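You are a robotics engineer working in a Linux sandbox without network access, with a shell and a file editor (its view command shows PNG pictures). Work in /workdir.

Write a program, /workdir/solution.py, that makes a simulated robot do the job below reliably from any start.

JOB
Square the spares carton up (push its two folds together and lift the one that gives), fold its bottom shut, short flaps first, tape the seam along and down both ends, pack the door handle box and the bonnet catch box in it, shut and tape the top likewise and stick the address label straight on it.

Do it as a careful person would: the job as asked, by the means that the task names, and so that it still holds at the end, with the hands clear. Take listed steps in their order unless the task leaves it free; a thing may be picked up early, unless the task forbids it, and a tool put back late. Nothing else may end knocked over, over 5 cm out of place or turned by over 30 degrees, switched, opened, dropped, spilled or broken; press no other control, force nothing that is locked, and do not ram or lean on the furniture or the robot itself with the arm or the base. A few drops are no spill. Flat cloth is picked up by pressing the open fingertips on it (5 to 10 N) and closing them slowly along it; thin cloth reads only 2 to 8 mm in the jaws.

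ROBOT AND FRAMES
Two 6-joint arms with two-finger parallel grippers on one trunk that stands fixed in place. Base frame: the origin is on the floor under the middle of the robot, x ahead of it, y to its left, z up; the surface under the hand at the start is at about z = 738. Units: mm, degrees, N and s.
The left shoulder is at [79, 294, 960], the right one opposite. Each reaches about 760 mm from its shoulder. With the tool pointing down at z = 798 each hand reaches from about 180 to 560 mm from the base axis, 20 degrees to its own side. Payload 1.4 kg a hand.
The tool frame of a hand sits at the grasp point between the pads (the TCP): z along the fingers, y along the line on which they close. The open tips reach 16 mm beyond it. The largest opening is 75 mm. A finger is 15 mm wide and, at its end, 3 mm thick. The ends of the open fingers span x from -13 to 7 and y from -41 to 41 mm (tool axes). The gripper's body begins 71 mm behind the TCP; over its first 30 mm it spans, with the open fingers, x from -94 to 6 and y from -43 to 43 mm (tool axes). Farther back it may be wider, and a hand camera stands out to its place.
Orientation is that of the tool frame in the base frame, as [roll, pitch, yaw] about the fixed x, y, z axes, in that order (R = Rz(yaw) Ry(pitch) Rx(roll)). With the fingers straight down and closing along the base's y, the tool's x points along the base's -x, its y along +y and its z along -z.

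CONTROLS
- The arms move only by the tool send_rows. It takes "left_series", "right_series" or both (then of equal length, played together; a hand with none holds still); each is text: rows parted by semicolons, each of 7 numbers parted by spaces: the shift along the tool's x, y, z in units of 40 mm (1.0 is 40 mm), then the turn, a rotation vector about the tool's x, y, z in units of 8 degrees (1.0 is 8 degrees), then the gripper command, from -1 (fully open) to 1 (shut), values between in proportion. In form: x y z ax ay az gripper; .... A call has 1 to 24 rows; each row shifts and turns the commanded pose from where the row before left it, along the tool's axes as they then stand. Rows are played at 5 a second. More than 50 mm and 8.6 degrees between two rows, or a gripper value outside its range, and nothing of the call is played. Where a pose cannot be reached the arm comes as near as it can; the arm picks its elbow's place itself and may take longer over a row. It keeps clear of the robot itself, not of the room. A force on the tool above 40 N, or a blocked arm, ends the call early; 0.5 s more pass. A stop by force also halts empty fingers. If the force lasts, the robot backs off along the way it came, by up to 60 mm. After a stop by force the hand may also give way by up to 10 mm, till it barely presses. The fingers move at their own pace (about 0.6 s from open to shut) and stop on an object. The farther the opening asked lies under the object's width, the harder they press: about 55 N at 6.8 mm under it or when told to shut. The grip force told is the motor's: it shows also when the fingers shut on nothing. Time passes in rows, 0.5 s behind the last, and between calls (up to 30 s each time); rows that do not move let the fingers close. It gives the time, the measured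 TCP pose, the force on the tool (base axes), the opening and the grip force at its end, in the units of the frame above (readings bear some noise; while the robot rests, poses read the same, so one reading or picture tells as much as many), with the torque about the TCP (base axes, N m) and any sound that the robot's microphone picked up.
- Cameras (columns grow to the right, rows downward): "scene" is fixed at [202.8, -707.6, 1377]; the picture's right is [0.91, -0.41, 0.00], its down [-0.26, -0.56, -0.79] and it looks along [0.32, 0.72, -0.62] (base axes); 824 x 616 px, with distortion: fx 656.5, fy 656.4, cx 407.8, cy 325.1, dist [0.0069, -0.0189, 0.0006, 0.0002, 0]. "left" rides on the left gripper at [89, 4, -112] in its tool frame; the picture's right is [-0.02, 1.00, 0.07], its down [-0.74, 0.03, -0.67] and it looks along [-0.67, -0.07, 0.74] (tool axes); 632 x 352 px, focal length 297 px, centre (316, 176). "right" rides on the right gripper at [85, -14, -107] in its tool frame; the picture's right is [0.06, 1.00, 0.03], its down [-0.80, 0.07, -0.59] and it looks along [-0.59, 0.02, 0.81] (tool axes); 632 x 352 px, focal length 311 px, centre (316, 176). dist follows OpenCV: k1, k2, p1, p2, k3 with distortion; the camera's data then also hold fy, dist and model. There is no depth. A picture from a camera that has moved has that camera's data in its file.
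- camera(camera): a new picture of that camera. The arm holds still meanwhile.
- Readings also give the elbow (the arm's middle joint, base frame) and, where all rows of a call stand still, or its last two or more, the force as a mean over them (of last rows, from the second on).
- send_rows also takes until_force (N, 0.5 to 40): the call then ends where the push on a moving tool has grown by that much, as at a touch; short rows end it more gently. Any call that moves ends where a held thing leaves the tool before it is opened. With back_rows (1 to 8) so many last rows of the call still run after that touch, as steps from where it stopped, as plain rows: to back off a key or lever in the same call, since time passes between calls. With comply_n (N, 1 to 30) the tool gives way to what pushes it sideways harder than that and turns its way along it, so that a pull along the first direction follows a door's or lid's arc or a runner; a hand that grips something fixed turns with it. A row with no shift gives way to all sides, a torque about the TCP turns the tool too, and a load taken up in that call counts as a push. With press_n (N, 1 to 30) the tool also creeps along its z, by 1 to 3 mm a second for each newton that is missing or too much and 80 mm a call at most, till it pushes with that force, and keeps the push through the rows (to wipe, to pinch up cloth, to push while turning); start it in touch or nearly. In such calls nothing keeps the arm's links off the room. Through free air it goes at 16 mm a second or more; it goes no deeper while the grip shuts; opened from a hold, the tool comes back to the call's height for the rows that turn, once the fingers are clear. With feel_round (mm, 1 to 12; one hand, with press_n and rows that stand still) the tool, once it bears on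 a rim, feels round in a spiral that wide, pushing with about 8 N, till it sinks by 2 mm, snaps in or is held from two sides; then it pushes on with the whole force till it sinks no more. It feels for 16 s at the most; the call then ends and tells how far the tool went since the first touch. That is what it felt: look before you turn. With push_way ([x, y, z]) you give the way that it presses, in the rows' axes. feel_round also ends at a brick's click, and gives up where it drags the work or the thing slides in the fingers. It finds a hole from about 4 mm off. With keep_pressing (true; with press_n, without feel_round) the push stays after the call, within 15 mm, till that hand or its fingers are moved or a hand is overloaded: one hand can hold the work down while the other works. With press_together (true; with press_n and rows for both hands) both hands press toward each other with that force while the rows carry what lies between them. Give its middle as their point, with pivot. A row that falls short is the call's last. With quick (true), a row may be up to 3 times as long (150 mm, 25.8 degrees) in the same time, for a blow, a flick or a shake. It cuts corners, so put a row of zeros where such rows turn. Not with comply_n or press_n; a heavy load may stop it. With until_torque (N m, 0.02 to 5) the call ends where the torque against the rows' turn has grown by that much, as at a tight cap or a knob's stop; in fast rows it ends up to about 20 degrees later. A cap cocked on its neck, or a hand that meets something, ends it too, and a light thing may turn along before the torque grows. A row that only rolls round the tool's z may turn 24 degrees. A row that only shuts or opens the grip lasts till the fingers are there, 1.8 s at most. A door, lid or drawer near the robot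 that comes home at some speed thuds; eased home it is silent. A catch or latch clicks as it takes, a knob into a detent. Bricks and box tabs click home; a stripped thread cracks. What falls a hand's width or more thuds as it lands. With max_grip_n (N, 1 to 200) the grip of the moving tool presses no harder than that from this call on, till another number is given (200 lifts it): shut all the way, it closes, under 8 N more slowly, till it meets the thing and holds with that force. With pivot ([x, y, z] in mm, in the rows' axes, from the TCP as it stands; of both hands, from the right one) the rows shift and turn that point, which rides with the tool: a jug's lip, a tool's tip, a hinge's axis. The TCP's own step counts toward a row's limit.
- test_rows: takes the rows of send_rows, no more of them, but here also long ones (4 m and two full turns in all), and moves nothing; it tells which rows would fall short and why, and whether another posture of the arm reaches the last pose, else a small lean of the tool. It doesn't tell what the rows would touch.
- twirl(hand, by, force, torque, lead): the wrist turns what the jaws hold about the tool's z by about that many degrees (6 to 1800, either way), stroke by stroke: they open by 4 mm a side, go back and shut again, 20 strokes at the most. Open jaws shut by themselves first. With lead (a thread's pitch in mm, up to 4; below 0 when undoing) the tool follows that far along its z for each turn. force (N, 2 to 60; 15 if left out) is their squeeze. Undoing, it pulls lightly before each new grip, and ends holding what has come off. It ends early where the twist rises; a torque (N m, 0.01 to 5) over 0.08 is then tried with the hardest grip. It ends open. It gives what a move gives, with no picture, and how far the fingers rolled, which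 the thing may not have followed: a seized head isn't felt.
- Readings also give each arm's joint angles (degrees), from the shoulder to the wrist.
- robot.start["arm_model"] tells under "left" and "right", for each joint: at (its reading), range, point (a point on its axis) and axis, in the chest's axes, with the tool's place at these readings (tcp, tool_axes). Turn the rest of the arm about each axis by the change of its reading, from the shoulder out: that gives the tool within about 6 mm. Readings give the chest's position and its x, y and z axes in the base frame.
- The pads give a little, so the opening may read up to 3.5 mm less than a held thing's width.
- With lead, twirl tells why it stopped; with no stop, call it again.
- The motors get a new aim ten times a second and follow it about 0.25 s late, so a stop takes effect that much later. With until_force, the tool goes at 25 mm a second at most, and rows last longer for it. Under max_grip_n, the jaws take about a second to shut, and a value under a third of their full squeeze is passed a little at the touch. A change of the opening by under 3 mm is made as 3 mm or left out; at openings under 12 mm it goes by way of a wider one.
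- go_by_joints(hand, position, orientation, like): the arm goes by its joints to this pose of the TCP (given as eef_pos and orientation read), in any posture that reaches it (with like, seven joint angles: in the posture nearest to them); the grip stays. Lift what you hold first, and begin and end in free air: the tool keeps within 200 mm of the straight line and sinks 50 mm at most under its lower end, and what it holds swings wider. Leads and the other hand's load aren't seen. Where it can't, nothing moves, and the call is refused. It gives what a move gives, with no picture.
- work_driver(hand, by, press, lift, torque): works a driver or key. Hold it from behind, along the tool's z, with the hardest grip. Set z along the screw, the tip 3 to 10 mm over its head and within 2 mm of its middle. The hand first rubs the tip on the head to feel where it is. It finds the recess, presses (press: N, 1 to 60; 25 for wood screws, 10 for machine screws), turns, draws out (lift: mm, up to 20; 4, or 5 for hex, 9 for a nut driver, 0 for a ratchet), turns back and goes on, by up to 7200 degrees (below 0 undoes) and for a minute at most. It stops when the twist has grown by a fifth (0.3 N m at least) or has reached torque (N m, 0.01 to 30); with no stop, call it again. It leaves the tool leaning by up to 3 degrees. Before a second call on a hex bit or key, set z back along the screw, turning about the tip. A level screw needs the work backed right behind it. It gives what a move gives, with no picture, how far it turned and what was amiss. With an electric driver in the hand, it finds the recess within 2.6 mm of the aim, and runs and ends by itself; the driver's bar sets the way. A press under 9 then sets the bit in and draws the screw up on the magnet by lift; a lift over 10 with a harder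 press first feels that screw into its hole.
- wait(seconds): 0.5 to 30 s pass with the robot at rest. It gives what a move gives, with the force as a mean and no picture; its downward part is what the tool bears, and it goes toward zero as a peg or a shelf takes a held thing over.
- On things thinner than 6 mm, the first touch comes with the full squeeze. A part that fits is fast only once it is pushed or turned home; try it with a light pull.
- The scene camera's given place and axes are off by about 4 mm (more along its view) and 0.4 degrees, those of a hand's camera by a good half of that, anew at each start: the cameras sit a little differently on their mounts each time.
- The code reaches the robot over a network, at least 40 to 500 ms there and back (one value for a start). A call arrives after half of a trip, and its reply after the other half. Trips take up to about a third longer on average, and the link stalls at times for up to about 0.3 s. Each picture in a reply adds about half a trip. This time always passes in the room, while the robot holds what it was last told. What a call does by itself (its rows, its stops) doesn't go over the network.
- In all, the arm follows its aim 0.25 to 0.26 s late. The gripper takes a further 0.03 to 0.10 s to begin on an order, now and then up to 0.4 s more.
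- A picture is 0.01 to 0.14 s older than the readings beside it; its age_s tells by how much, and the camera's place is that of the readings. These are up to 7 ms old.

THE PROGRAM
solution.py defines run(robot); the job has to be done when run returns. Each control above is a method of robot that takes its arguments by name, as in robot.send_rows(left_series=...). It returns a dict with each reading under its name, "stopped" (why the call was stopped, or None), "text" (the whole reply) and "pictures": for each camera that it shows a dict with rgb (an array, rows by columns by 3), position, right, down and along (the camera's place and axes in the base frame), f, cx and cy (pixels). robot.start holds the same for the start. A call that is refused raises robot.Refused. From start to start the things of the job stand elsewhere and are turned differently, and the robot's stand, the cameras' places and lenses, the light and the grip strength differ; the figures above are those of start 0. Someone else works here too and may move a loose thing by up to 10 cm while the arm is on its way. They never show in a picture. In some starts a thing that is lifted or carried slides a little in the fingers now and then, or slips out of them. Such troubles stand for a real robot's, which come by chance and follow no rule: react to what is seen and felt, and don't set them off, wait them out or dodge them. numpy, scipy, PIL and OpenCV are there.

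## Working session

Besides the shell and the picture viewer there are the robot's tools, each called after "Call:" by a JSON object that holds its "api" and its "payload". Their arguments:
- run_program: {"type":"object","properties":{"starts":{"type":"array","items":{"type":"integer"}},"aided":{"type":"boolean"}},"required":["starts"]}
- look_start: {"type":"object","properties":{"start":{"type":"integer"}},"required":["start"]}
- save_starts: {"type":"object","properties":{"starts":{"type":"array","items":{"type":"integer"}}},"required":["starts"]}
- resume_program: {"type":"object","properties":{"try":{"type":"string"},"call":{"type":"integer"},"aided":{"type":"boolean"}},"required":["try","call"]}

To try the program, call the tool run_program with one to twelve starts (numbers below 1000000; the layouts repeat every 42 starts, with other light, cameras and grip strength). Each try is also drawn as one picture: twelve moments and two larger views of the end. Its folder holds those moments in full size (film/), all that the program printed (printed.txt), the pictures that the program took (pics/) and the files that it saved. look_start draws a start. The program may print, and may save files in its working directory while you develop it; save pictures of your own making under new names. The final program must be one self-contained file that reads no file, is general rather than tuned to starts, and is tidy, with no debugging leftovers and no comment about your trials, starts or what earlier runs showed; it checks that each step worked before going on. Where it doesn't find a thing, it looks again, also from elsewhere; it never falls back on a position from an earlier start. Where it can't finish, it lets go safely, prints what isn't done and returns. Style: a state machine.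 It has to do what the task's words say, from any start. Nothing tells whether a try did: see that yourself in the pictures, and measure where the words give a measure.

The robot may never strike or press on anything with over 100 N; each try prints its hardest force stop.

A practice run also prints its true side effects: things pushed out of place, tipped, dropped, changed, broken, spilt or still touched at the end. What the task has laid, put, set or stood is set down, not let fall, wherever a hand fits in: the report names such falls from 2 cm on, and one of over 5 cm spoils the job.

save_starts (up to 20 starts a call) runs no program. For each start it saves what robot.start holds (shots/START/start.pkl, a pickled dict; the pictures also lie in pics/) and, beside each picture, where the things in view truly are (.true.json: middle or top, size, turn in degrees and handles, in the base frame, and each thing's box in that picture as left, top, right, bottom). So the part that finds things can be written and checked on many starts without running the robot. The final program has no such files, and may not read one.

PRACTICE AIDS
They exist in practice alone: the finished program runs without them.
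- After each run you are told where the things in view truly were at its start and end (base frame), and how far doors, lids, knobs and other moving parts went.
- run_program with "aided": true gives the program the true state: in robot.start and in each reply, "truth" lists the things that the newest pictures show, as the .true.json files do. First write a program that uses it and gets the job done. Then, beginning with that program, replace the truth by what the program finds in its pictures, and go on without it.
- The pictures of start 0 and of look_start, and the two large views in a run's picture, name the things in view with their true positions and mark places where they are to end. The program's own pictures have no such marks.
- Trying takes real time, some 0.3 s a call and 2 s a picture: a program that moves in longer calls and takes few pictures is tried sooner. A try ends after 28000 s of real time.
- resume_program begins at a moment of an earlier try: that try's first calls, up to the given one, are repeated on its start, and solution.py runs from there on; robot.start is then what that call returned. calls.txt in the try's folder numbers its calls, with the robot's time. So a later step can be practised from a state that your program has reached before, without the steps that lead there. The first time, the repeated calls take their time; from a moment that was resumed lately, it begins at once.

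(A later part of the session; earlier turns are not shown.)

```bash
cd /workdir && sed -n 1,400p src/job.py
```

```text
# ---------------------------------------------------------------- looking and handling

HOME = {"left": vec(-50, -5, 95, 80, 0, 0), "right": vec(36, -18, 108, 80, 0, 0)}
REST = {"left": vec(-35, -38, 108, 85, 0, 0), "right": vec(-5, -38, 108, 85, 0, 0)}
FOLDED = vec(0, -55, 112, 85, 0, 0)
UNSEEN_ROOM = [block(np.eye(4), (0, -1500, 0), (1500, 1500, 855)),
               block(level(158, 321, 0, -38), (0, 0, 0), (1500, 900, 2500)),
               block(np.eye(4), (520, -1500, 0), (1500, 1500, 1040)),
               block(np.eye(4), (290, -1500, 0), (1500, -400, 1040))]
SURVEY = {"left": [(330, 170), (560, 100), (420, -130)],
          "right": [(300, 250), (560, 100), (420, -130), (450, -560), (190, -520)]}
# Where the carton best stands (x, y, yaws) for each piece of work, and the ground that it then takes.
STANDS = {"short": (378, -70, (-83, -77, -89)), "long": (385, -70, (-41, -48, -34)),
          "tape": (412, -100, (-43,)), "turn": (400, -85, (-55, -63, -47))}
GROUND = dict.fromkeys(STANDS, ((-122, -92, 0), (122, 92, 100))) | {"turn": ((-118, -170, 0), (118, 135, 100))}


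def spread_out(postures, count):
    """Picks postures that differ most, in the order of a short round trip."""
    scaled = postures / postures.std(0)
    distance = np.linalg.norm(scaled[:, None] - scaled, axis=-1)
    picked = [0]
    while len(picked) < count:
        picked.append(distance[picked].min(0).argmax())
    trip = [picked.pop()]
    while picked:
        trip.append(min(picked, key=lambda i: np.linalg.norm(postures[i] - postures[trip[-1]])))
        picked.remove(trip[-1])
    return postures[trip]


def patch(low, high):
    """Points that cover a rectangle just above the bench."""
    return np.mgrid[low[0]:high[0]:9j, low[1]:high[1]:7j, 20:21].reshape(3, -1).T


def room_for(points, frames, blocks):
    """For each frame, how far the points, given in that frame, stay from the blocks."""
    return gaps_to_blocks((apply(frames, points), 0), blocks).min(-1)


def effort(start, goals):
    """A measure, in mm, of the way from a pose on the bench to each of some others."""
    turn = np.degrees(np.arccos(np.clip(goals[..., :3, 0] @ start[:3, 0], -1, 1)))
    return np.linalg.norm(goals[..., :3, 3] - start[:3, 3], axis=-1) + 2 * turn


def first_good(choices, merit, enough):
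    """The first choice whose merit is enough, or else the best one."""
    merits = []
    for choice in choices:
        merits.append(merit(choice))
        if merits[-1] >= enough:
            break
    return choices[np.argmax(merits)]


def nearer_hand(thing):
    return min(HANDS, key=lambda hand: np.linalg.norm(BASE[hand] - thing.middle))


def from_above(frames, grips):
    """For each frame and grip, the poses over the grip and at it."""
    at = frames[..., None, :, :] @ grips
    return np.stack([pose(65 * Z) @ at, at], -3)


class Worker:
    """Knows where the things are, and handles them."""

    def __init__(self, robot):
        self.rig = Rig(robot)
        self.eyes, self.arms = Eyes(self.rig), self.rig.arms
        self.carton, self.gun, self.feeder = Carton(), Gun(), Feeder()
        self.boxes = [SmallBox("door handle box", "red", 128.0, (.346, .276), 1),
                      SmallBox("bonnet catch box", "blue", 84.0, (.611, .447), -1)]
        self.bench = self.leaflet = None
        self.waiting, self.packed, self.stands = list(self.boxes), [], {}

    def things(self, *but):
        """The things that stand on the bench."""
        away = [*but, *self.packed, *[arm.thing for arm in self.arms.values()]]
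        return [thing for thing in (self.carton, self.gun, self.feeder, self.leaflet, *self.boxes)
                if thing not in away]

    def blocks(self, *but):
        return [part for thing in self.things(*but) for part in thing.blocks()]

    def room(self, *but):
        return self.bench.blocks() + self.blocks(*but) if self.leaflet else UNSEEN_ROOM

    def rest(self, hand):
        self.rig.travel(hand, link_frames(hand, REST[hand])[-1], self.room())

    def travel(self, hand, goal):
        """If the hand finds no free way, first the other hand and then this one go to rest."""
        for mover in (other_hand(hand), hand):
            with suppress(NoRoom):
                return self.rig.travel(hand, goal, self.room())
            if not self.arms[mover].busy:
                with suppress(NoRoom):
                    self.rest(mover)
        return self.rig.travel(hand, goal, self.room())

    def plan(self, hand, make, options, but=(), **demands):
        """The best of a hand's ways; the things named in but may be touched."""
        return make(*self.rig.choose(hand, make, options, self.room(*but), **demands))

    def best_room(self, hand, make, options, blocks, opening=0):
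        """The most room that any of a hand's ways has."""
        ways = np.array([poses_of(make(*option)) for option in itertools.product(*options)])
        return self.rig.rate(hand, ways, blocks, opening).max()

    def plan_both(self, make, options, cost, thing=None, hands=HANDS):
        """The best ways of the hands at the carton or another thing."""
        ways, other = {}, None
        for hand in hands:
            ways[hand] = self.plan(hand, partial(make, hand), options, [thing or self.carton],
                                   cost=partial(cost, hand), other=other)
            other = shunned(arm_balls(hand, joints_for(hand, poses_of(ways[hand]))[0], 0))
        return ways

    def begin(self, ways, **openings):
        self.rig.jaws(**dict.fromkeys(ways, 0) | openings)
        for hand in set(HANDS) - set(ways):
            if not self.arms[hand].busy:
                self.rest(hand)
        for hand, way in ways.items():
            self.travel(hand, way[0])
        for hand, way in ways.items():
            if apart(self.arms[hand].aim, poses_of(way)[0])[0] > 1:
                self.rig.travel(hand, way[0], self.room())

    def along(self, ways, first, last, step=8):
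        self.rig.follow(step, 5, **{hand: way[first:last] for hand, way in ways.items()})

    def look_over(self, thing, hands, attempt=0):
        views = []
        for hand in hands:
            toward = unit((BASE[hand] - thing.middle) * (1, 1, 0))
            place = (thing.middle + Z * (330 + 25 * attempt)
                     + rot(Z, 55 * attempt * (-1) ** attempt) @ toward * thing.stand_off)
            try:
                views += self.eyes.look_at(hand, thing.middle, place, self.room(),
                                           thing.frame[:3, 0] * (thing is self.gun))
            except NoRoom:
                continue
        return views + (self.eyes.look("scene") if thing is self.carton or attempt else [])

    def find_in(self, views, thing, reach=170):
        alike = [other for other in self.things(thing)
                 if other is self.gun or other is self.feeder and not isinstance(thing, Carton)]
        return thing.follow([view.without(alike) for view in views], self.bench, reach,
                            self.bench.beyond() + [part for other in alike for part in other.blocks()])

    def locate(self, thing, hands=HANDS):
        """Looks where a thing is now; if it is not seen, it looks again from elsewhere."""
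        for attempt, reach in enumerate((170, 250, 500, 700)):
            views = self.look_over(thing, hands, attempt)
            if views and self.find_in(views, thing, reach):
                return views
        raise Trouble(f"the {thing.name} was not found")

    def locate_either_way(self):
        """Looks for the carton when it is not known whether it lies or stands."""
        views = self.look_over(self.carton, HANDS)
        guesses = [copy.copy(self.carton), copy.copy(self.carton)]
        guesses[1].lying = not self.carton.lying or self.carton.skew < 20
        found = [guess for guess in guesses if self.find_in(views, guess, 250)]
        if not found:
            return self.locate(self.carton)
        vars(self.carton).update(vars(max(found, key=lambda guess: guess.support(views)[0])))
        return views

    def pick(self, hand, thing, grip, views):
        """Takes a thing that the views have just shown, after a last look from above it."""
        rig, seen_at = self.rig, thing.frame
        self.begin({hand: [shifted(seen_at @ grip, 65 * Z)]}, **{hand: min(thing.girth + 26, 75)})
        rig.settle(hand)
        last = self.eyes.look(hand)
        if not self.find_in(last, thing) or effort(seen_at, thing.frame) > 25:
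            raise Trouble(f"the {thing.name} is no longer where it was")
        self.find_in(views + last, thing)
        rig.go(10, **{hand: thing.frame @ grip})
        rig.settle(hand)
        for _ in range(2):
            rig.jaws(thing.squeeze, **{hand: 0})
        self.arms[hand].take(thing, grip)
        if self.arms[hand].holds:
            rig.go(8, **{hand: shifted(thing.frame @ grip, thing.lift * Z)})
        if not self.arms[hand].holds:
            raise Trouble(f"the {thing.name} is not in the jaws as it should be")

    def put_down(self, hand, goal):
        rig, arm = self.rig, self.arms[hand]
        thing, at = arm.thing, goal @ arm.grip
        if arm.aim[2, 3] > at[2, 3] + 30:
            self.travel(hand, shifted(at, 60 * Z))
        rig.go(10, **{hand: shifted(at, 15 * Z)})
        rig.settle(hand)
        rig.go(5, **{hand: (at, -Z * thing.weight)})
        thing.put(goal)
        arm.take(None)
        arm.push = NO_PUSH
        rig.jaws(**{hand: min(thing.girth + 20, 75)})
        rig.go(12, **{hand: shifted(at, 65 * Z)})

    def grip_room(self, hand, thing, frames, grips):
        """The room that each grip has on the thing in each frame."""
        return self.rig.rate(hand, from_above(frames, grips), self.room(thing), min(thing.girth + 26, 75))

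    def carry(self, thing, hands, grips, goals, views):
        """Carries a thing to the first of the goals that a hand can take it to, if there is one."""
        choices = []
        for hand in hands if len(goals) else ():
            here = self.grip_room(hand, thing, thing.frame, grips)
            usable = grips[here > min(6, max(here.max() - 1, -1))]
            if len(usable):
                rooms = np.minimum(self.grip_room(hand, thing, np.array(goals), usable), 10)
                choices += [(first, hand, usable[rooms[first].argmax()])
                            for first in np.flatnonzero(rooms.max(1) > 2)[:1]]
        if choices:
            first, hand, grip = min(choices)
            self.pick(hand, thing, grip, views)
            self.put_down(hand, goals[first])
        return bool(choices)

    def drag(self, thing, tracks, press):
        """Draws a thing by fingertips that press on it, each along its track."""
        ways = self.plan_both(lambda hand, *option: dragging_way(hand, tracks[hand], press, *option),
                              DRAGGING, lambda hand, pitch, roll: abs(pitch - 10) / 4 + abs(roll) / 9,
                              thing, tracks)
        self.begin(ways)
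        self.along(ways, 1, -2)
        self.rig.steer({hand: way[-3] for hand, way in ways.items()}, NO_PUSH)
        self.along(ways, -2, None)

    def draw_nearer(self, box, grips):
        """Draws a box by a fingertip on its top to where it can be gripped."""
        outline = patch(-box.size / 2, box.size / 2)
        span = range(-240, 241, 20)
        goals = self.bench.places(box.x + vec(*span), box.y + vec(*span), [box.yaw])
        goals = goals[room_for(outline, goals, self.bench.beyond()) > 10]
        gripped = np.max([self.grip_room(hand, box, goals, grips).max(1) for hand in HANDS], 0) > 14
        for goal in sorted(goals[gripped], key=partial(effort, box.frame)):
            gaps = room_for(outline, np.linspace(box.frame, goal, 12), self.blocks(box))
            behind = np.sign(apply(inv(goal), box.middle)[1])
            ends = [apply(frame, box.size * (0, 0.25 * behind, 1.05)) for frame in (box.frame, goal)]
            for hand in HANDS if gaps.min() >= min(8, gaps[0] - 2) else ():
                with suppress(NoRoom):
                    self.drag(box, {hand: ends}, 6)
                    return box.put(goal)
        raise NoRoom(f"the {box.name} is out of reach")

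    def park(self, box, zones, packer):
        """Puts a box outside some zones, if it can be where the hand that is to pack it can take it."""
        outline = patch(-box.size / 2, box.size / 2)
        with_fingers = patch(-box.size / 2 - 20 * Y, box.size / 2 + 20 * Y)
        grips = box_grips(box, (0, 15, 30, 45))
        goals = self.bench.places(range(200, 620, 20), range(-200, 420, 20), range(0, 360, 20))
        goals = goals[room_for(outline, goals, zones + self.bench.beyond()) > 8]
        goals = goals[room_for(with_fingers, goals, self.blocks(box)) > 8]
        handy = self.grip_room(packer, box, goals, box_grips(box)).max(1) > 12
        for _ in range(4):
            views = self.locate(box, [nearer_hand(box)])
            ranked = goals[np.argsort(effort(box.frame, goals) - 1000 * handy)]
            with suppress(NoRoom):
                if self.carry(box, HANDS, grips, ranked, views):
                    return
            self.draw_nearer(box, grips)
        raise Trouble(f"the {box.name} could not be moved")

    def stand_for(self, work, movable=()):
        """Where the carton is to stand for some work; it keeps to the right of things yet to be moved."""
        def room(frame):
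            inside = apply(inv(self.bench.frame), frame[:3, 3])[0] - 88
            ground = 9 + min(inside, room_for(patch(*GROUND[work]), frame, self.blocks(self.carton, *movable)))
            return ground if ground < -5 else min(ground, *[
                self.best_room(*move, self.room(self.carton, *movable))
                for lower in (0, 90) for move in moves_of(work, Carton.standing(frame, lower))])

        x, y, yaws = STANDS[work]
        liked = self.bench.at(x, y - 60 * bool(movable), yaws[0])
        frames = sorted(self.bench.places(range(x - 15, x + 61, 15), range(y - 120, y + 21, 20), yaws),
                        key=partial(effort, liked))
        if apart(liked, self.carton.frame)[0] < 45 and min(yaws) - 3 < self.carton.yaw < max(yaws) + 3:
            frames.insert(0, self.carton.frame)
        return first_good(frames, room, 9)

    def room_to_slide(self, goal):
        return min(self.best_room(hand, partial(sliding_way, self.carton, goal, hand), CLAMPING,
                                  self.room(self.carton)) for hand in HANDS)

    def slide(self, goal):
        """Slides the standing carton between the fingertips, and looks where it has got to."""
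        carton = self.carton
        for _ in range(4):
            if effort(carton.frame, goal) < 20:
                return
            stop = first_good([blend(carton.frame, goal, part) for part in (1, .5, .3)], self.room_to_slide, 5)
            ways = self.plan_both(partial(sliding_way, carton, stop), CLAMPING,
                                  lambda hand, side, tilt, lean: abs(abs(lean) - 25) / 3)
            self.begin(ways)
            self.along(ways, 1, 4)
            self.rig.steer({hand: way[3] for hand, way in ways.items()}, stop[:3, 0])
            carton.put(stop)
            self.along(ways, 4, None)
            self.locate(carton)
        if effort(carton.frame, goal) > 35:
            raise Trouble("the carton does not slide where it should")

    def crease(self):
        """Folds the long flaps in, one after the other."""
        def make(hand, *option):
            hinge = self.carton.hinge(sides[hand])
            return [station for folder in HANDS for station in creasing_way(hinge, hand != folder, *option)]

        sides = {"left": "back", "right": "front"}
        ways = self.plan_both(make, CREASING, lambda hand, side, lean: 0.6 * abs(lean))
        half = len(ways["left"]) // 2
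        self.begin(ways)
        for side, first in zip(sides.values(), (0, half)):
            self.along(ways, first, first + CREASED, 6)
            self.rig.wait(10)
            setattr(self.carton, side, 50.0)
            self.along(ways, first + CREASED, first + half, 12)

    def shift_gun(self, goals, views):
        """Turns the gun, just off the bench, to the nearest of some poses."""
        gun, outline = self.gun, patch((-154, -63), (154, 62))
        others = self.blocks(gun)
        least = min(10, room_for(outline, gun.frame, others) - 5)
        goals = [goal for goal in sorted(goals, key=partial(effort, gun.frame))[:200] if all(
            room_for(outline, blend(gun.frame, goal, t), others) > least for t in np.linspace(0, .9, 8))]
        grips = np.array([gun_grip(*grip) for grip in ((-1, 24), (1, 15), (1, 30), (-1, 5), (1, 0), (1, 42))])
        if not self.carry(gun, ["right"], grips, goals, views):
            raise Trouble("there is no room to turn the tape gun")

    def lay_gun_ready(self, views, zones):
        """Lays the gun clear of the work and of some zones, where it can be taken up for taping."""
        zones = zones + [block(frame, (-200, -170, 0), (200, 135, 100)) for frame in self.stands.values()]
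        goals = self.bench.places(range(240, 520, 20), range(-700, -340, 20), range(-30, 100, 5))
        goals = goals[room_for(patch((-100, -63), (154, 62)), goals, zones + self.bench.beyond()) > 0]
        self.shift_gun(goals[self.grip_room("right", self.gun, goals, TAPING_GRIP[None])[:, 0] > 12], views)

    def back_off(self):
        """Eases all pushes, draws the hands clear and sets down what they still hold."""
        rig = self.rig
        for hand, arm in self.arms.items():
            if arm.thing and not arm.holds:
                below = arm.place @ inv(arm.grip)
                arm.thing.put(self.bench.at(*below[:2, 3], heading(below[:3, 0])))
                arm.take(None)
            with suppress(Trouble):
                rig.swing(hand, [arm.read_joints + arm.offsets])
                if not arm.thing and arm.width > arm.opening + 1:
                    rig.jaws(**{hand: min(arm.width + 15, 75)})
            ways = np.array([[shifted(arm.aim, 70 * unit(up * Z - back * arm.aim[:3, 2]))]
                             for up, back in ((0, 1), (1, 1), (1, 0))])
            room = rig.rate(hand, ways, self.room(), arm.width, arm.held,
                            self.arms[other_hand(hand)].balls())
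            with suppress(Trouble):
                rig.go(10, **{hand: ways[room.argmax(), 0]})
            rig.realign(hand)
        for hand, arm in self.arms.items():
            if arm.thing:
                self.put_down(hand, arm.thing.frame)


def box_grips(box, pitches=(6, 0, 12)):
    return np.array([box_grip(box, side, pitch) for pitch in pitches for side in EITHER])


# ---------------------------------------------------------------- the job

STEPS = ("square the carton", "fold the bottom", "tape the bottom", "pack the door handle box",
         "pack the bonnet catch box", "fold the top", "tape the top", "stick the label on straight",
         "put the tape gun back")
GO_BACK = {"stand_up": "fold_short", "tape": "check_tape", "check_tape": "take_gun", "check_pack": "pack",
           "arrange": "pack", "peel": "make_way", "label": "check_label", "check_label": "make_way"}


class Job(Worker):
    """The state machine: each state does a step, checks it, and names the next state."""

    def __init__(self, robot):
        super().__init__(robot)
        self.views, self.features = [], []
        self.gun_place = self.label_hold = None
        self.visits, self.done, self.failed = Counter(), set(), None

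    @property
    def end(self):
        return "top" if self.packed else "bottom"

    def come_home(self):
        for hand, arm in self.arms.items():
            drawn_in = FOLDED if hand == "left" and arm.joints[0] > 0 else HOME[hand]
```

```bash
cd /workdir && sed -n 400,700p src/job.py
```

```text
            drawn_in = FOLDED if hand == "left" and arm.joints[0] > 0 else HOME[hand]
            arm.opening = 0
            self.rig.swing(hand, [np.r_[yaw, drawn_in[1:]] for yaw in (arm.joints[0], HOME[hand][0])]
                           + [HOME[hand]])
        return "survey"

    def look_around(self):
        """Takes pictures of the bench from many postures of each arm."""
        def keep(views):
            self.views += views
            self.features += [features_of(view) for view in views]

        rig, eyes, random = self.rig, self.eyes, self.eyes.random
        keep(eyes.look(*CAMERAS))
        for hand in HANDS[::-1]:
            marked = [vec(500, -200, 820)]
            for view, (rays, _) in zip(self.views, self.features):
                rays = rays @ view.place[:3, :3].T
                marked += list(view.place[:3, 3] + rays * (820 - view.place[2, 3]) / rays[:, 2:])
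            middle = np.median([p for p in marked if 250 < p[0] < 950 and -750 < p[1] < 300], 0)
            middle = 0.7 * middle + 0.3 * vec(400, -80, 740)
            places = random.uniform((50, -500, 980), (500, 300, 1280), (15000, 3))
            places = places[np.abs(np.linalg.norm(places - middle, axis=1) - 510) < 210]
            targets = middle + random.uniform(-70, 70, places.shape)
            for q in spread_out(eyes.viewpoints(hand, targets, places, UNSEEN_ROOM)[0], 18):
                with suppress(NoRoom):
                    rig.travel(hand, link_frames(hand, q)[-1], UNSEEN_ROOM)
                    keep(eyes.look(hand))
            for x, y in SURVEY[hand]:
                target = vec(x, y, 760)
                place = target + 370 * Z + 150 * unit(BASE[hand] - target) * (x > 200)
                with suppress(NoRoom):
                    keep(eyes.look_at(hand, target, place, UNSEEN_ROOM))
            rig.travel(hand, link_frames(hand, HOME[hand])[-1], UNSEEN_ROOM)

    def survey(self):
        """Calibrates the arms and finds the bench and all that is on it."""
        def find(thing, views, **steps):
            thing.search(views, 700, taken)
            if self.bench:
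                thing.put(self.bench.at(thing.x, thing.y, thing.yaw))
            thing.refine(thing.clearest(views, 16), x=7, y=7, yaw=4, **steps)
            if thing.likeness(thing.clearest(views, 3)) < thing.sure:
                raise Trouble(f"the {thing.name} was not found")

        self.look_around()
        spots = self.eyes.calibrate(self.views, self.features)
        views, taken, self.bench = self.views[-47:], [], None
        find(self.carton, views, z=6)
        self.bench = Bench(views, self.carton.z)
        taken += self.bench.beyond()
        for thing in (self.gun, self.feeder):
            find(thing, views, z=6)
            taken += thing.blocks()
        self.bench.level_with([self.carton, self.gun, self.feeder])
        views = [view.without([self.gun, self.feeder]) for view in views]
        for box in self.boxes:
            find(box, views, length=8)
        self.leaflet, self.gun_place = Leaflet(spots, self.bench), self.gun.frame
        self.views, self.features = [], []
        return "lay_out"

    def squares_at(self, frame, margin, movable):
        """Whether the flat carton can be squared and stood up from a pose."""
        carton, room = copy.copy(self.carton), self.room(self.carton, *movable)
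        carton.put(frame)
        tube = copy.copy(carton)
        tube.open_to(85)
        steps = [(hand, partial(squaring_way, carton, hand), SQUARING) for hand in HANDS]
        steps.append(("left", partial(standing_way, tube, self.stands["short"]), STANDING))
        return room_for(patch((-205, -60), (205, 60)), frame, self.bench.beyond()) > 10 and all(
            self.best_room(*step, room, 20) > margin for step in steps)

    def path_to_square(self, movable, margin):
        """The poses by which the flat carton comes to where it can be squared, if there are any."""
        start, fixed = self.carton.frame, self.blocks(self.carton, *movable)
        if self.squares_at(start, margin - 9, movable):
            return [start]
        goals = self.bench.places(range(380, 500, 20), range(-330, -80, 30), range(-110, -79, 10))
        for goal, bow in itertools.product(sorted(goals, key=partial(effort, start)), (0, 40, 80)):
            aside = -bow * self.bench.frame[:3, 0]
            path = [shifted(blend(start, goal, t), aside * min(1, 5 * t, 5 - 5 * t))
                    for t in np.linspace(0, 1, 16)]
            gaps = room_for(patch((-182, -127), (182, 127)), np.array(path), fixed)
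            if gaps.min() >= min(10, gaps[0] - 3) and self.squares_at(goal, margin, movable):
                return path
        return None

    def lay_out(self):
        """Clears the work place and draws the flat carton to where both hands reach."""
        carton = self.carton
        self.stands = self.stands or {work: self.stand_for(work, [*self.boxes, self.gun]) for work in STANDS}
        for margin, movable in itertools.product((18, 10), (self.boxes, [*self.boxes, self.gun])):
            if path := self.path_to_square(movable, margin):
                break
        else:
            raise Trouble("there is no room to square the carton")
        zones = [block(frame, (-182, -127, 0), (182, 127, 100)) for frame in path[1:]]
        if self.gun in movable:
            self.lay_gun_ready(self.locate(self.gun, ["right"]),
                               zones + [block(path[-1], (0, -110, 0), (315, 110, 100))])
        zones += [block(path[-1], (-240, -30, 0), (240, 30, 100))]
        zones += [block(frame, *GROUND[work]) for work, frame in self.stands.items()]
        for box in sorted(self.boxes, key=lambda box: box.x):
            if room_for(patch(-box.size / 2, box.size / 2), box.frame, zones) < 0:
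                self.park(box, zones, "left")
        self.locate(carton)
        if effort(path[0], carton.frame) > 20:
            return "lay_out"
        if len(path) == 1:
            return "square"
        path = [frame for frame in path if apart(frame, path[0])[1] < 55]
        spread = rot(Z, -heading(path[len(path) // 2][:3, 0])) @ Y * 95
        self.drag(carton, {hand: [apply(frame, 13 * Z - OUTWARD[hand] * spread) for frame in path]
                           for hand in HANDS}, 4)
        carton.put(path[-1])
        self.locate(carton)
        return "lay_out"

    def square(self):
        """Pushes the folds together, lifts the one that gives and folds it well past square."""
        carton = self.carton
        ways = self.plan_both(
            partial(squaring_way, carton), SQUARING, lambda hand, side, tilt, twist:
            abs(tilt - (48 if hand == "left" else 39)) + abs(twist + 15 * OUTWARD[hand]) / 5)
        self.begin(ways, right=10)
        self.along(ways, 1, 2, 6)
        self.along(ways, 2, 5, 3)
        self.along(ways, 5, 9)
        if max(np.linalg.norm(arm.lag) for arm in self.arms.values()) > 30:
            self.along(ways, 0, 1)
            raise Trouble("the fold did not give")
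        self.along(ways, 9, OVERFOLDED)
        self.rig.wait(10)
        self.along(ways, OVERFOLDED, None, 10)
        carton.open_to(85.0)
        self.locate(carton)
        if carton.skew < 72:
            raise Trouble("the carton did not stay square")
        self.done.add("square the carton")
        return "stand_up"

    def stand_up(self):
        """Stands the lying carton up, with the end that faces the robot uppermost."""
        carton, rig, goal = self.carton, self.rig, self.stand_for("short")
        ways = {"left": self.plan("left", partial(standing_way, carton, goal), STANDING, [carton],
                                  cost=lambda side, lean, turn: (abs(lean + 35) + turn) / 3, opening=40)}
        self.begin(ways, left=60)
        self.along(ways, 1, 2, 12)
        self.arms["left"].opening = 20
        self.along(ways, 2, 3)
        rig.jaws(left=0)
        if not 1 < self.arms["left"].width < 9:
            raise Trouble("the flap is not in the jaws")
        self.along(ways, 3, -2, 12)
        carton.lying = False
        carton.put(goal)
        rig.jaws(left=60)
        self.along(ways, -2, None, 12)
        self.locate_either_way()
        if carton.lying:
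            raise Trouble("the carton does not stand")
        return "pack" if carton.lower else "fold_short"

    def fold_short(self):
        """Holds the tube square by its short flaps, and folds them in so far that they stay down."""
        carton, rig = self.carton, self.rig
        self.slide(self.stand_for("short"))
        carton.skew = 90.0
        folds = {hand: getattr(carton, hand) for hand in HANDS}
        ways = self.plan_both(
            lambda hand, *option: folding_way(carton.hinge(hand), folds[hand] < 20, *option), FOLDING,
            lambda hand, side, tilt, lean: tilt + abs(lean) / 3)
        self.begin(ways, **{hand: 60 if folds[hand] < 20 else FOLDING_OPENING for hand in HANDS})
        self.along(ways, 1, 3)
        rig.jaws(**{hand: 0 if folds[hand] < 20 else FOLDING_OPENING for hand in HANDS})
        for hand, share in zip(sorted(HANDS, key=lambda hand: max(folds[hand], 20)), (1, 0.3)):
            holder, stroke = self.arms[other_hand(hand)], ways[hand][3:8]
            against = -share * vec(1, 1, 0) * (folds[hand] < 45)
            rig.jaws(**{hand: FOLDING_OPENING})
            rig.follow(6, 5, **{hand: stroke, holder.hand: [(holder.aim, holder.push + against * push)
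                                                            for _, push in stroke]})
        self.along(ways, 8, 12)
        rig.wait(14)
        self.along(ways, 12, None, 10)
        carton.left = carton.right = 85.0
        self.locate(carton)
        if min(carton.left, carton.right) < 66:
            raise Trouble("the short flaps do not stay down")
        return "fold_long"

    def fold_long(self):
        """Folds the long flaps in over the short ones."""
        carton, rig = self.carton, self.rig
        self.slide(self.stand_for("long"))
        if carton.back < 28:
            hinge = carton.hinge("back")
            ways = {"left": self.plan("left", partial(tucking_way, hinge), TUCKING, [carton]),
                    "right": self.plan("right", partial(pinning_way, hinge), PINNING, [carton])}
            self.begin(ways, left=40, right=75)
            self.along(ways, 1, 2, 12)
            rig.jaws(left=0)
            rig.go(8, right=ways["right"][2])
            rig.follow(8, 4, left=ways["left"][2:5])
            rig.wait(10)
            rig.go(left=ways["left"][5])
            rig.jaws(left=40)
            rig.go(12, left=ways["left"][6], right=ways["right"][0])
            carton.back = 35.0
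            self.locate(carton)
        self.crease()
        self.locate(carton)
        if min(carton.back, carton.front) < 42:
            raise Trouble("the long flaps do not stay down")
        self.done.add(f"fold the {self.end}")
        return "take_gun"

    def take_gun(self):
        """Places the carton for taping and takes the gun up, which may have to be turned first."""
        gun, grips = self.gun, TAPING_GRIP[None]
        self.slide(self.stand_for("tape"))
        views = self.locate(gun, ["right"])
        if self.grip_room("right", gun, gun.frame, grips) > 4:
            self.pick("right", gun, TAPING_GRIP, views)
            return "tape"
        self.lay_gun_ready(views, [])
        return "take_gun"

    def sight_roller(self):
        """Looks how the gun now sits in the jaws."""
        arm = self.arms["right"]
        held, arm.held = HeldGun(arm.place, arm.grip), ()
        seen = held.sight(*self.eyes.look("left"))
        arm.take(self.gun, held.grip if seen else arm.grip)
        if not seen or abs(held.slid) > 25 or abs(held.swung) > 9:
            raise Trouble("the tape gun has shifted in the jaws")

    def tape(self):
        """Holds the flaps shut and tapes up the far end, along the seam and down the near end."""
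        carton, rig, gun_hand = self.carton, self.rig, self.arms["right"]

        def stations(path):
            return taping_way(carton.top, gun_hand.grip, path)

        self.locate(carton, ["left"])
        shut = {"left": self.plan("left", partial(shutting_way, carton.top), SHUTTING, [carton], opening=70)}
        self.begin(shut, left=70)
        rig.go(12, right=shifted(gun_hand.aim, 40 * Z))
        self.travel("right", stations(TAPE_APPROACH)[0])
        rig.settle("right")
        self.sight_roller()
        self.along(shut, 1, 5)
        if self.arms["left"].lag[2] < -20:
            raise Trouble("the flaps do not shut")
        ajar, carton.back, carton.front = carton.back, 90.0, 90.0
        rig.track("right", stations(TAPE_APPROACH[1:]))
        rig.sounds = ""
        rig.track("right", stations(TAPE_UP))
        if "rip" not in rig.sounds:
            carton.back = carton.front = ajar
            raise Trouble("the tape did not take")
        self.along(shut, 5, None, 12)
        self.rest("left")
        rig.track("right", stations(TAPE_ALONG))
        press = {"left": self.plan("left", partial(pressing_way, carton.top, (0, 32), 15), PRESSING,
                                   [carton], cost=lambda bearing, tilt, roll: tilt / 3, ample=30,
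                                   other=gun_hand.sweeps(stations(TAPE_DOWN[::4] + TAPE_CUT + TAPE_LEAVE)))}
        self.begin(press)
        self.along(press, 1, None)
        rig.track("right", stations(TAPE_DOWN + TAPE_CUT))
        rig.follow(10, 4, right=stations(TAPE_LEAVE))
        rig.follow(12, left=press["left"][::-1])
        with suppress(NoRoom):
            self.rest("left")
        self.put_down("right", self.gun.frame)
        return "check_tape"

    def check_tape(self):
        """Looks at the seam and at both ends; where tape is missing, it is taped again."""
        carton = self.carton
        self.rig.jaws(left=75, right=75)
        views = self.locate(carton)
        if carton.back + carton.front < 144:
            return "take_gun"
        for aside, (hand, end) in itertools.product((-100, -40, -160), OUTWARD.items()):
            if np.isnan(carton.tape_contrast(views)[1 + end]).any():
                target, place = apply(carton.top, [(109 * end, 0, -40), (295 * end, aside, 115)])
                with suppress(NoRoom):
                    views += self.eyes.look_at(hand, target, place, self.room())
        bare = max(np.count_nonzero(contrast < 0.07) for contrast in carton.tape_contrast(views))
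        if bare < 2:
            self.done.add(f"tape the {self.end}")
        elif self.visits["check_tape", len(self.packed)] < 4:
            raise Trouble("the tape does not cover the seam")
        return "make_way" if self.packed else "turn"

    def turn(self):
        """Turns the carton over on to its taped bottom."""
        carton = self.carton
        self.slide(self.stand_for("turn"))
        ways = self.plan_both(partial(turning_way, carton), CLAMPING,
```

```bash
cd /workdir && sed -n 700,916p src/job.py
```

```text
        ways = self.plan_both(partial(turning_way, carton), CLAMPING,
                              lambda hand, side, tilt, lean: abs(abs(lean) - 30) / 2)
        self.begin(ways)
        self.along(ways, 1, 8)
        self.along(ways, 8, None)
        carton.put(carton.frame @ pose(30 * Y))
        return "check_turn"

    def check_turn(self):
        """Looks which way up the carton has come down."""
        carton = self.carton
        seam = apply(carton.frame, [[(x, 0, 181) for x in range(-80, 81, 10)]])
        carton.set_flaps(upper=0.0, lower=90)
        views = self.locate_either_way()
        if carton.lying:
            return "stand_up"
        if sum(view.sample(view.shows["tape"], seam).sum() for view in views) < 0:
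            return "pack"
        carton.set_flaps(upper=90.0, lower=0)
        self.locate(carton)
        return "turn"

    def free_stands(self, xs, ys, yaws):
        """Those of some places to which the carton can be slid, the nearest first."""
        carton, frames = self.carton, self.bench.places(xs, ys, yaws)
        frames = frames[(room_for(patch((-120, -90), (120, 90)), frames, self.blocks(carton)) > 0)
                        & (room_for(patch((-85, -55), (85, 55)), frames, self.bench.beyond()) > 0)]
        return [frame for frame in sorted(frames, key=partial(effort, carton.frame))
                if self.room_to_slide(frame) > 7]

    @contextmanager
    def carton_at(self, frame):
        """For planning, takes the carton to stand elsewhere."""
        true_frame = self.carton.frame
        self.carton.put(frame)
        yield
        self.carton.put(true_frame)

    def room_to_pack(self, frame, hand):
        """The room that a hand has to take the next box and pack it, with the carton in a frame."""
        box = self.waiting[0]
        with self.carton_at(frame):
            room = self.grip_room(hand, box, box.frame, box_grips(box)).max()
            if room < 2:
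                return room
            return min(room, self.best_room(hand, partial(packing_way, self.carton, box), PACKING,
                                            self.room(self.carton), box.girth) - 5)

    def arrange(self):
        """Slides the carton to where a hand can pack the next box, or else moves the box too."""
        carton = self.carton
        frames = self.free_stands(range(350, 441, 30), range(-230, 11, 40), (-50, -75)) + [carton.frame]
        choice = first_good(list(itertools.product(frames, HANDS)), lambda choice: self.room_to_pack(*choice), 10)
        if self.room_to_pack(*choice) > 5 and effort(carton.frame, choice[0]) > 20:
            self.slide(choice[0])
            return "pack"
        self.slide(min(frames, key=lambda frame: max(frame[1, 3], -215)))
        try:
            self.park(self.waiting[0], [block(carton.frame, (-160, -90, 0), (160, 90, 100))], "right")
        except NoRoom:
            self.waiting.reverse()
        return "pack"

    def pack(self):
        """Puts the next box into the carton."""
        carton, rig, box = self.carton, self.rig, self.waiting[0]
        views, grips = self.locate(box, [nearer_hand(box)]), box_grips(box)
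        if carton.contains(box):
            return "check_pack"
        hand = max(HANDS, key=partial(self.room_to_pack, carton.frame))
        if self.room_to_pack(carton.frame, hand) < 2:
            return "arrange"
        way = self.plan(hand, partial(packing_way, carton, box), PACKING, [carton], opening=box.girth,
                        cost=lambda end, pitch, lean: (pitch + abs(lean)) / 3)
        self.pick(hand, box, first_good(grips, lambda grip: self.grip_room(hand, box, box.frame, grip[None])[0], 7), views)
        self.travel(hand, way[0])
        rig.settle(hand)
        rig.follow(10, 5, **{hand: way[1:]})
        box.put(way[-1] @ inv(self.arms[hand].grip))
        self.arms[hand].take(None)
        rig.jaws(**{hand: self.arms[hand].width + 10})
        rig.follow(12, 5, **{hand: way[::-1]})
        return "check_pack"

    def check_pack(self):
        """Looks whether the box lies in the carton."""
        carton, box = self.carton, self.waiting[0]
        carton.sure = 0.45
        if not any(self.find_in([view], box) and carton.contains(box) for view in self.locate(carton)[:-1]):
            raise Trouble(f"the {box.name} is not seen in the carton")
        self.packed.append(self.waiting.pop(0))
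        self.done.add(f"pack the {box.name}")
        return "pack" if self.waiting else "fold_short"

    def label_way(self, side, pitch, slant):
        return (peeling_way(self.feeder, label_grip(side, pitch, slant))
                + labelling_way(self.carton.top, side, slant))

    def make_way(self):
        """Slides the carton to where it lets the left hand come at the label nearly level."""
        def merit(frame):
            with self.carton_at(frame):
                return self.best_room("left", self.label_way, (EITHER, (14, 22), PEELING[2]), self.room())

        self.locate(self.feeder, ["left"])
        frames = self.free_stands((380, 410, 440), range(-230, -100, 40), (-75, -58, -41))
        self.feeder.loaded = False
        self.slide(first_good([self.carton.frame, *frames], merit, 7))
        return "peel"

    def peel(self):
        """Peels the label off the feeder."""
        rig, arm = self.rig, self.arms["left"]
        rig.jaws(left=0)
        self.rest("right")
        self.locate(self.feeder, ["left"])
        empty = arm.width
        self.label_hold = rig.choose("left", self.label_way, PEELING, self.room(), ample=7,
                                     cost=lambda side, pitch, slant: pitch + abs(slant) / 3)
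        way = self.label_way(*self.label_hold)
        self.begin({"left": way}, left=32)
        rig.go(8, left=way[1])
        rig.settle("left")
        rig.follow(4, left=way[2:4])
        rig.jaws(left=0)
        rig.follow(6, left=way[4:8])
        if arm.width < empty + 0.1:
            raise Trouble("the label is not in the jaws")
        arm.held = [(0, 0, 16, 5), (0, 0, 60, 45), (0, 0, 100, 45)]
        return "label"

    def label(self):
        """Lays the label along the seam and presses it on."""
        carton, rig, arm = self.carton, self.rig, self.arms["left"]
        way = self.label_way(*self.label_hold)
        self.travel("left", way[8])
        arm.held = arm.held[:1]
        rig.settle("left")
        rig.follow(5, left=way[9:11])
        for along in (40, 0, -45):
            dab = {"right": self.plan("right", partial(pressing_way, carton.top, (along, 35), 8),
                                      PRESSING, [carton], other=arm.balls(), ample=20)}
            self.begin(dab)
            self.along(dab, 1, None)
            if along > 0:
                rig.jaws(left=10)
                arm.take(None)
                rig.go(5, left=way[11])
                self.rest("left")
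            rig.follow(12, right=dab["right"][::-1])
        return "check_label"

    def check_label(self):
        """Looks whether the label lies straight on its flap."""
        label = Label()
        self.rest("right")
        views = self.locate(self.carton)
        label.put(self.carton.top @ pose(36 * Y))
        aim = label.frame
        label.fit(views)
        if label.likeness(views) < 0.4 or apart(aim, label.frame)[0] > 35:
            raise Trouble("the label is not on the carton")
        if apart(aim, label.frame)[1] < 10:
            self.done.add("stick the label on straight")
        return "clear"

    def clear(self):
        """Puts the gun back as it was found and takes the hands away."""
        views = self.locate(self.gun, ["right"])
        if np.any(np.array(apart(self.gun.frame, self.gun_place)) > (25, 12)):
            self.shift_gun([self.gun_place], views)
            return "clear"
        self.done.add("put the tape gun back")
        for hand in HANDS:
            self.rest(hand)
        return None

    def recover(self):
        """Gets clear after a trouble, and finds from the carton's state where to go on."""
        self.back_off()
        if not self.leaflet:
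            return "survey"
        if self.failed in ("turn", "check_turn"):
            return "check_turn"
        self.locate_either_way()
        if self.carton.lying:
            return "lay_out" if self.carton.skew < 20 else "square" if self.carton.skew < 72 else "stand_up"
        if self.failed == "stand_up" and self.carton.lower:
            return "pack"
        return "label" if self.arms["left"].busy else GO_BACK.get(self.failed, self.failed)

    def give_up(self):
        for move in (self.back_off, *[partial(self.rest, hand) for hand in HANDS]):
            with suppress(Trouble, self.rig.robot.Refused):
                move()

    def run(self):
        state = "come_home"
        while state:
            self.visits[state, len(self.packed)] += 1
            if self.visits[state, len(self.packed)] > (12 if state == "recover" else 7):
                state = "give_up"
            try:
                state = self.step(state)
            except (Trouble, self.rig.robot.Refused) as trouble:
                print(f"{state}: {trouble}")
                self.failed = self.failed if state == "recover" else state
                state = "recover"
        undone = [step for step in STEPS if step not in self.done]
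        print("Not done: " + "; ".join(undone) if undone else "The carton is packed, taped and labelled.")

    def step(self, state):
        return getattr(self, state)()


def run(robot):
    Job(robot).run()
```

```bash
cd /workdir && cat src/rig.py
```

```text
# ---------------------------------------------------------------- moving the arms
# A way is a list of stations. A station is a true tool pose, or such a pose and the force
# with which the tool is to push there; the soft joints are sent that much beyond the pose.

NO_PUSH = np.zeros(3)
TRUNK = [block(np.eye(4), (-200, -438, 0), (168, 438, 860)),
         block(np.eye(4), (-100, -50, 0), (10, 50, 2000))]


class Trouble(Exception):
    """A step cannot go on as planned."""


class NoRoom(Trouble):
    """A move was not begun, because it is out of reach or something is in its way."""


def other_hand(hand):
    return HANDS[hand == "left"]


def with_push(station):
    return station if isinstance(station, tuple) else (station, NO_PUSH)


def poses_of(way):
    return np.array([with_push(station)[0] for station in way])


class Arm:
    """One arm: where it is read, where it truly aims, and what it holds."""

    def __init__(self, hand, reply):
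        self.hand = hand
        self.offsets = np.zeros(6)          # true joint angles less the read ones
        self.read_joints, self.push = np.zeros(6), NO_PUSH
        self.take(None)
        self.read(reply)
        self.opening = self.width
        self.rest_here()

    def read(self, reply):
        turn = Rotation.from_euler("xyz", reply[self.hand + "_orientation"], degrees=True)
        self.reading = pose(reply[self.hand + "_eef_pos"], turn.as_matrix())
        q = joints_for(self.hand, self.reading)[0]
        q += droop(self.hand, q, self.load(q, self.push))
        q[0] = np.clip(self.read_joints[0], q[0] - PLAY[0], q[0] + PLAY[0])
        self.read_joints = q
        self.width = reply[self.hand + "_width"]

    def rest_here(self):
        self.command, self.joints = self.reading, self.read_joints + self.offsets
        self.push, self.trim = NO_PUSH, np.zeros(6)

    def take(self, thing, grip=None):
        """Notes what the hand holds, by which grip, and from which point it then pushes."""
        self.thing, self.grip, self.held, self.point = thing, grip, (), TIP
        if thing:
            balls = thing.balls()
            self.held = np.c_[apply(inv(grip), balls[:, :3]), balls[:, 3]]
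            self.point = apply(inv(grip), thing.point)

    @property
    def aim(self):
        return link_frames(self.hand, self.joints)[-1]

    @property
    def place(self):
        return link_frames(self.hand, self.read_joints + self.offsets)[-1]

    @property
    def busy(self):
        return len(self.held) > 0 or self.push.any()

    @property
    def holds(self):
        return bool(self.thing) and abs(self.width + 1 - self.thing.girth) < 7

    @property
    def lag(self):
        """From where the point that pushes is, to where it should be."""
        return apply(self.aim, self.point) - apply(self.place, self.point)

    def balls(self):
        return shunned(arm_balls(self.hand, self.joints, self.width, self.held))

    def sweeps(self, way):
        """The balls of the arm at all stations of a way."""
        q = self.solve(poses_of(way))[0]
        centres, radii = shunned(arm_balls(self.hand, q, self.width, self.held))
        return centres.reshape(-1, 3), np.tile(radii, len(way))

    def solve(self, poses):
        q, margin = joints_for(self.hand, poses)
        read = q - self.offsets
        return q, np.minimum(margin, np.minimum(read - JOINT_LOW, JOINT_HIGH - read).min(-1))

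    def takes(self, postures, poses):
        """Whether the arm takes just these postures for their poses, with room to spare."""
        q, margin = self.solve(poses)
        return (np.abs(q - postures).max(-1) < 1) & (margin > 6)

    def load(self, q, push):
        """The motors' torque for a push and for the weight of what is held."""
        tool = link_frames(self.hand, q)[-1]
        torque = jacobian(self.hand, q, apply(tool, self.point))[:, :3] @ push
        if self.thing:
            balance = apply(tool @ inv(self.grip), self.thing.balance)
            torque += jacobian(self.hand, q, balance)[:, 2] * self.thing.weight
        return torque

    def command_for(self, q, push):
        load = self.load(q, push)
        q = q - self.offsets - droop(self.hand, q, load) + self.trim + np.degrees(load / STIFFNESS)
        return link_frames(self.hand, np.clip(q, JOINT_LOW + 0.3, JOINT_HIGH - 0.3))[-1]


class Rig:
    """Plans and plays the moves of both arms."""

    def __init__(self, robot):
        self.robot = robot
        self.arms = {hand: Arm(hand, robot.start) for hand in HANDS}
        self.sounds = ""

    def note(self, reply):
        for arm in self.arms.values():
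            arm.read(reply)
        self.sounds += str(reply.get("heard") or "")
        return reply

    def wait(self, seconds):
        self.note(self.robot.wait(seconds=seconds))

    def play(self, rows, **options):
        """Plays rows of (joint angles, push, command) for one hand or both."""
        for first in range(0, len(next(iter(rows.values()))), 24):
            series = {}
            for hand in rows:
                arm, lines = self.arms[hand], []
                for arm.joints, arm.push, command in rows[hand][first:first + 24]:
                    step, arm.command = inv(arm.command) @ command, command
                    grip = np.clip(1 - arm.opening / 37.5, -1, 1)
                    numbers = [*step[:3, 3] / 40, *to_rotvec(step[:3, :3]) / 8, grip]
                    lines.append(" ".join(f"{n:.5f}" for n in numbers))
                series[hand + "_series"] = "; ".join(lines)
            reply = self.note(self.robot.send_rows(**series, **options))
            lost = [h for h in rows if reply["stopped"] or f"{h} hand out of reach" in reply["text"]]
            for hand in lost:
                self.arms[hand].rest_here()
            if lost:
                raise Trouble(reply["stopped"] or "a pose was out of reach")

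    def rows_along(self, legs, step, turn):
        """Cuts legs into rows; a leg gives, for each hand, joint angles and push at t in 0..1."""
        rows = {hand: [] for hand in legs[0]}
        last = {hand: self.arms[hand].command for hand in rows}
        loaded = {hand: self.arms[hand].command_for(*at(0)) for hand, at in legs[0].items()}
        for left in range(round(max(apart(last[hand], loaded[hand])[1] for hand in rows) / 4), 0, -1):
            for hand, at in legs[0].items():
                last[hand] = blend(last[hand], loaded[hand], 1 / left)
                rows[hand].append((*at(0), last[hand]))
        for leg in legs:
            count = 1
            for hand, at in leg.items():
                point = pose(self.arms[hand].point)
                far, turned = apart(*[self.arms[hand].command_for(*at(t)) @ point for t in (0, 1)])
                count = max(count, math.ceil(max(far / step, turned / turn)))
            while True:
                new = {hand: [(*s, self.arms[hand].command_for(*s))
                              for s in map(at, np.linspace(0, 1, count + 1)[1:])]
                       for hand, at in leg.items()}
                steps = [apart(a, b) for hand in new for a, b in
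                         itertools.pairwise([last[hand]] + [row[2] for row in new[hand]])]
                if np.all(np.max(steps, 0) < (48, 8.4)):
                    break
                count += 1 + count // 3
                if count > 300:
                    raise Trouble("the arm cannot follow that way")
            for hand in rows:
                rows[hand] += new[hand]
                last[hand] = new[hand][-1][2]
        return rows

    def follow(self, step=20, turn=6, **ways):
        """Takes the hands straight from station to station, in step with each other."""
        def line(arm, a, b):
            point = pose(arm.point)

            def at(t):
                q, margin = arm.solve(blend(a[0] @ point, b[0] @ point, t) @ inv(point))
                if margin < -4:
                    raise NoRoom(f"the {arm.hand} hand cannot reach that pose")
                return q, a[1] + t * (b[1] - a[1])
            return at

        legs = [{} for _ in range(max(map(len, ways.values())))]
        for hand, way in ways.items():
            arm = self.arms[hand]
            way = [(arm.aim, arm.push)] + [with_push(s) for s in way + way[-1:] * len(legs)]
            for leg, (a, b) in zip(legs, itertools.pairwise(way)):
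                leg[hand] = line(arm, a, b)
        self.play(self.rows_along(legs, step, turn))

    def go(self, step=20, turn=6, **stations):
        self.follow(step, turn, **{hand: [station] for hand, station in stations.items()})

    def jaws(self, squeeze=200, **openings):
        rows = {}
        for hand, opening in openings.items():
            arm = self.arms[hand]
            arm.opening = opening
            rows[hand] = [(arm.joints, arm.push, arm.command)]
        self.play(rows, max_grip_n=squeeze)

    def settle(self, hand):
        """Takes out, in free air, what friction leaves between aim and place."""
        arm = self.arms[hand]
        arm.trim = arm.trim + np.clip(arm.joints - arm.read_joints - arm.offsets, -2, 2)
        self.go(**{hand: arm.aim})

    def track(self, hand, way):
        """Rolls along a surface, and takes out at each station how far the hand has strayed."""
        arm = self.arms[hand]
        for T, push in way:
            self.go(8, 4, **{hand: (T, push)})
            normal = push / max(np.linalg.norm(push), 0.5)
            given = normal * (arm.lag @ normal)
            if np.linalg.norm(arm.lag - given) > 45:
                raise Trouble(f"the {hand} hand has strayed from its way")
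            strayed = arm.solve(shifted(T, -given))[0] - arm.read_joints - arm.offsets
            arm.trim = arm.trim + 0.7 * np.clip(strayed, -2.5, 2.5)

    def realign(self, hand):
        """Makes the robot's commanded pose agree with the one that is kept here."""
        arm = self.arms[hand]
        turn = Rotation.from_matrix(arm.command[:3, :3]).as_euler("xyz", degrees=True)
        with suppress(self.robot.Refused):
            self.note(self.robot.go_by_joints(hand=hand, position=arm.command[:3, 3].tolist(),
                                              orientation=turn.tolist()))

    def steer(self, stations, squeeze):
        """Brings what both hands squeeze along a direction on to its place against friction."""
        lead = {hand: np.zeros(3) for hand in stations}
        for _ in range(2):
            miss = {hand: (self.arms[hand].lag - lead[hand]) * (1, 1, 0) for hand in stations}
            common = sum(miss.values()) @ squeeze / 2
            for hand in stations:
                lead[hand] += 0.7 * (miss[hand] + (common - miss[hand] @ squeeze) * squeeze)
            self.go(8, **{hand: (shifted(T, lead[hand]), push) for hand, (T, push) in stations.items()})

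    def clearance(self, hand, q, blocks, opening, held, other, touching=False):
        """The least gap of each posture; with touching, the fingertips are left out."""
        balls = arm_balls(hand, q, opening, held)
        gaps = gaps_to_blocks(balls, blocks + TRUNK)
        upper, lower = [(balls[0][..., part, :], balls[1][part])
                        for part in (slice(0, 4), slice(11, None))]
        gap = np.minimum(gaps[..., 1:-4 if touching else None].min(-1),
                         gap_between(upper, lower) - 10)
        return gap if other is None else np.minimum(gap, gap_between(shunned(balls), other) - 15)

    def rate(self, hand, poses, blocks, opening=0, held=(), other=None):
        """For each row of poses, the least room that it leaves, in mm or in degrees of a joint."""
        q, room = self.arms[hand].solve(poses)
        room = room.min(-1)
        near = room > -5
        if near.any():
            gap = self.clearance(hand, q[near], blocks, opening, held, other, touching=True)
            room[near] = np.minimum(room[near], gap.min(-1))
        return room

    def choose(self, hand, make, options, blocks, cost=lambda *option: 0, ample=10, **carried):
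        """Of all combinations of options, the one for which make gives the best way."""
        options = list(itertools.product(*options))
        room = self.rate(hand, np.array([poses_of(make(*o)) for o in options]), blocks, **carried)
        merit = 4 * np.minimum(room, ample) + 20 * np.minimum(room, 2) - [cost(*o) for o in options]
        if room[merit.argmax()] < -3:
            raise NoRoom(f"the {hand} hand has no room for that")
        return options[merit.argmax()]

    def swing(self, hand, postures):
        """Takes an arm straight by its joints through some postures."""
        def line(a, b):
            return {hand: lambda t: (a + t * (b - a), NO_PUSH)}

        arm = self.arms[hand]
        arm.trim = np.zeros(6)
        legs = [line(a, b) for a, b in itertools.pairwise([arm.joints, *postures])]
        self.play(self.rows_along(legs, *((25, 6) if arm.thing else (40, 8))))

    def travel(self, hand, goal, blocks, berth=12):
        """Takes a hand through free air, by way of up to two other postures."""
        arm, other = self.arms[hand], self.arms[other_hand(hand)].balls()
        start, (end, margin) = arm.joints, arm.solve(with_push(goal)[0])
        if margin < -3 or gap_between(arm.sweeps([goal]), other) < 5:
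            raise NoRoom(f"the {hand} hand cannot reach that pose")

        def gap(q):
            return self.clearance(hand, q, blocks, max(arm.width, arm.opening), arm.held, other)

        def free(a, b):
            t = np.linspace(0, 1, 4 + int(np.abs(b - a).max() / 2.5))
            gaps = gap(a + t[:, None] * (b - a))
            ends = np.minimum(gaps[0] - 2 + 40 * t, gaps[-1] + 38 - 40 * t)
            return np.all(gaps >= np.minimum(berth, ends))

        if free(start, end):
            return self.swing(hand, [end])
        random = np.random.default_rng(0)
        vias = (start + (end - start) * np.clip(random.uniform(-0.5, 1.5, (1500, 1)), 0, 1)
                + random.normal(size=(1500, 6)) * random.uniform(4, 35, (1500, 1)))
        vias = np.clip(vias, JOINT_LOW + 14, JOINT_HIGH - 14)
        vias = vias[arm.takes(vias, link_frames(hand, vias)[-1]) & (gap(vias) > 1.6 * berth)]
        vias = vias[np.argsort(sum(np.linalg.norm(vias - q, axis=1) for q in (start, end)))]
        firsts, lasts = [], []
        for via in vias[:400]:
            out, back = free(start, via), free(via, end)
            if out and back:
                return self.swing(hand, [via, end])
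            firsts += [via] if out else []
            lasts += [via] if back else []
        for a, b in itertools.product(firsts[:40], lasts[:40]):
            if free(a, b):
                return self.swing(hand, [a, b, end])
        if berth > 3:
            return self.travel(hand, goal, blocks, 3)
        raise NoRoom(f"the {hand} hand finds no free way")
```

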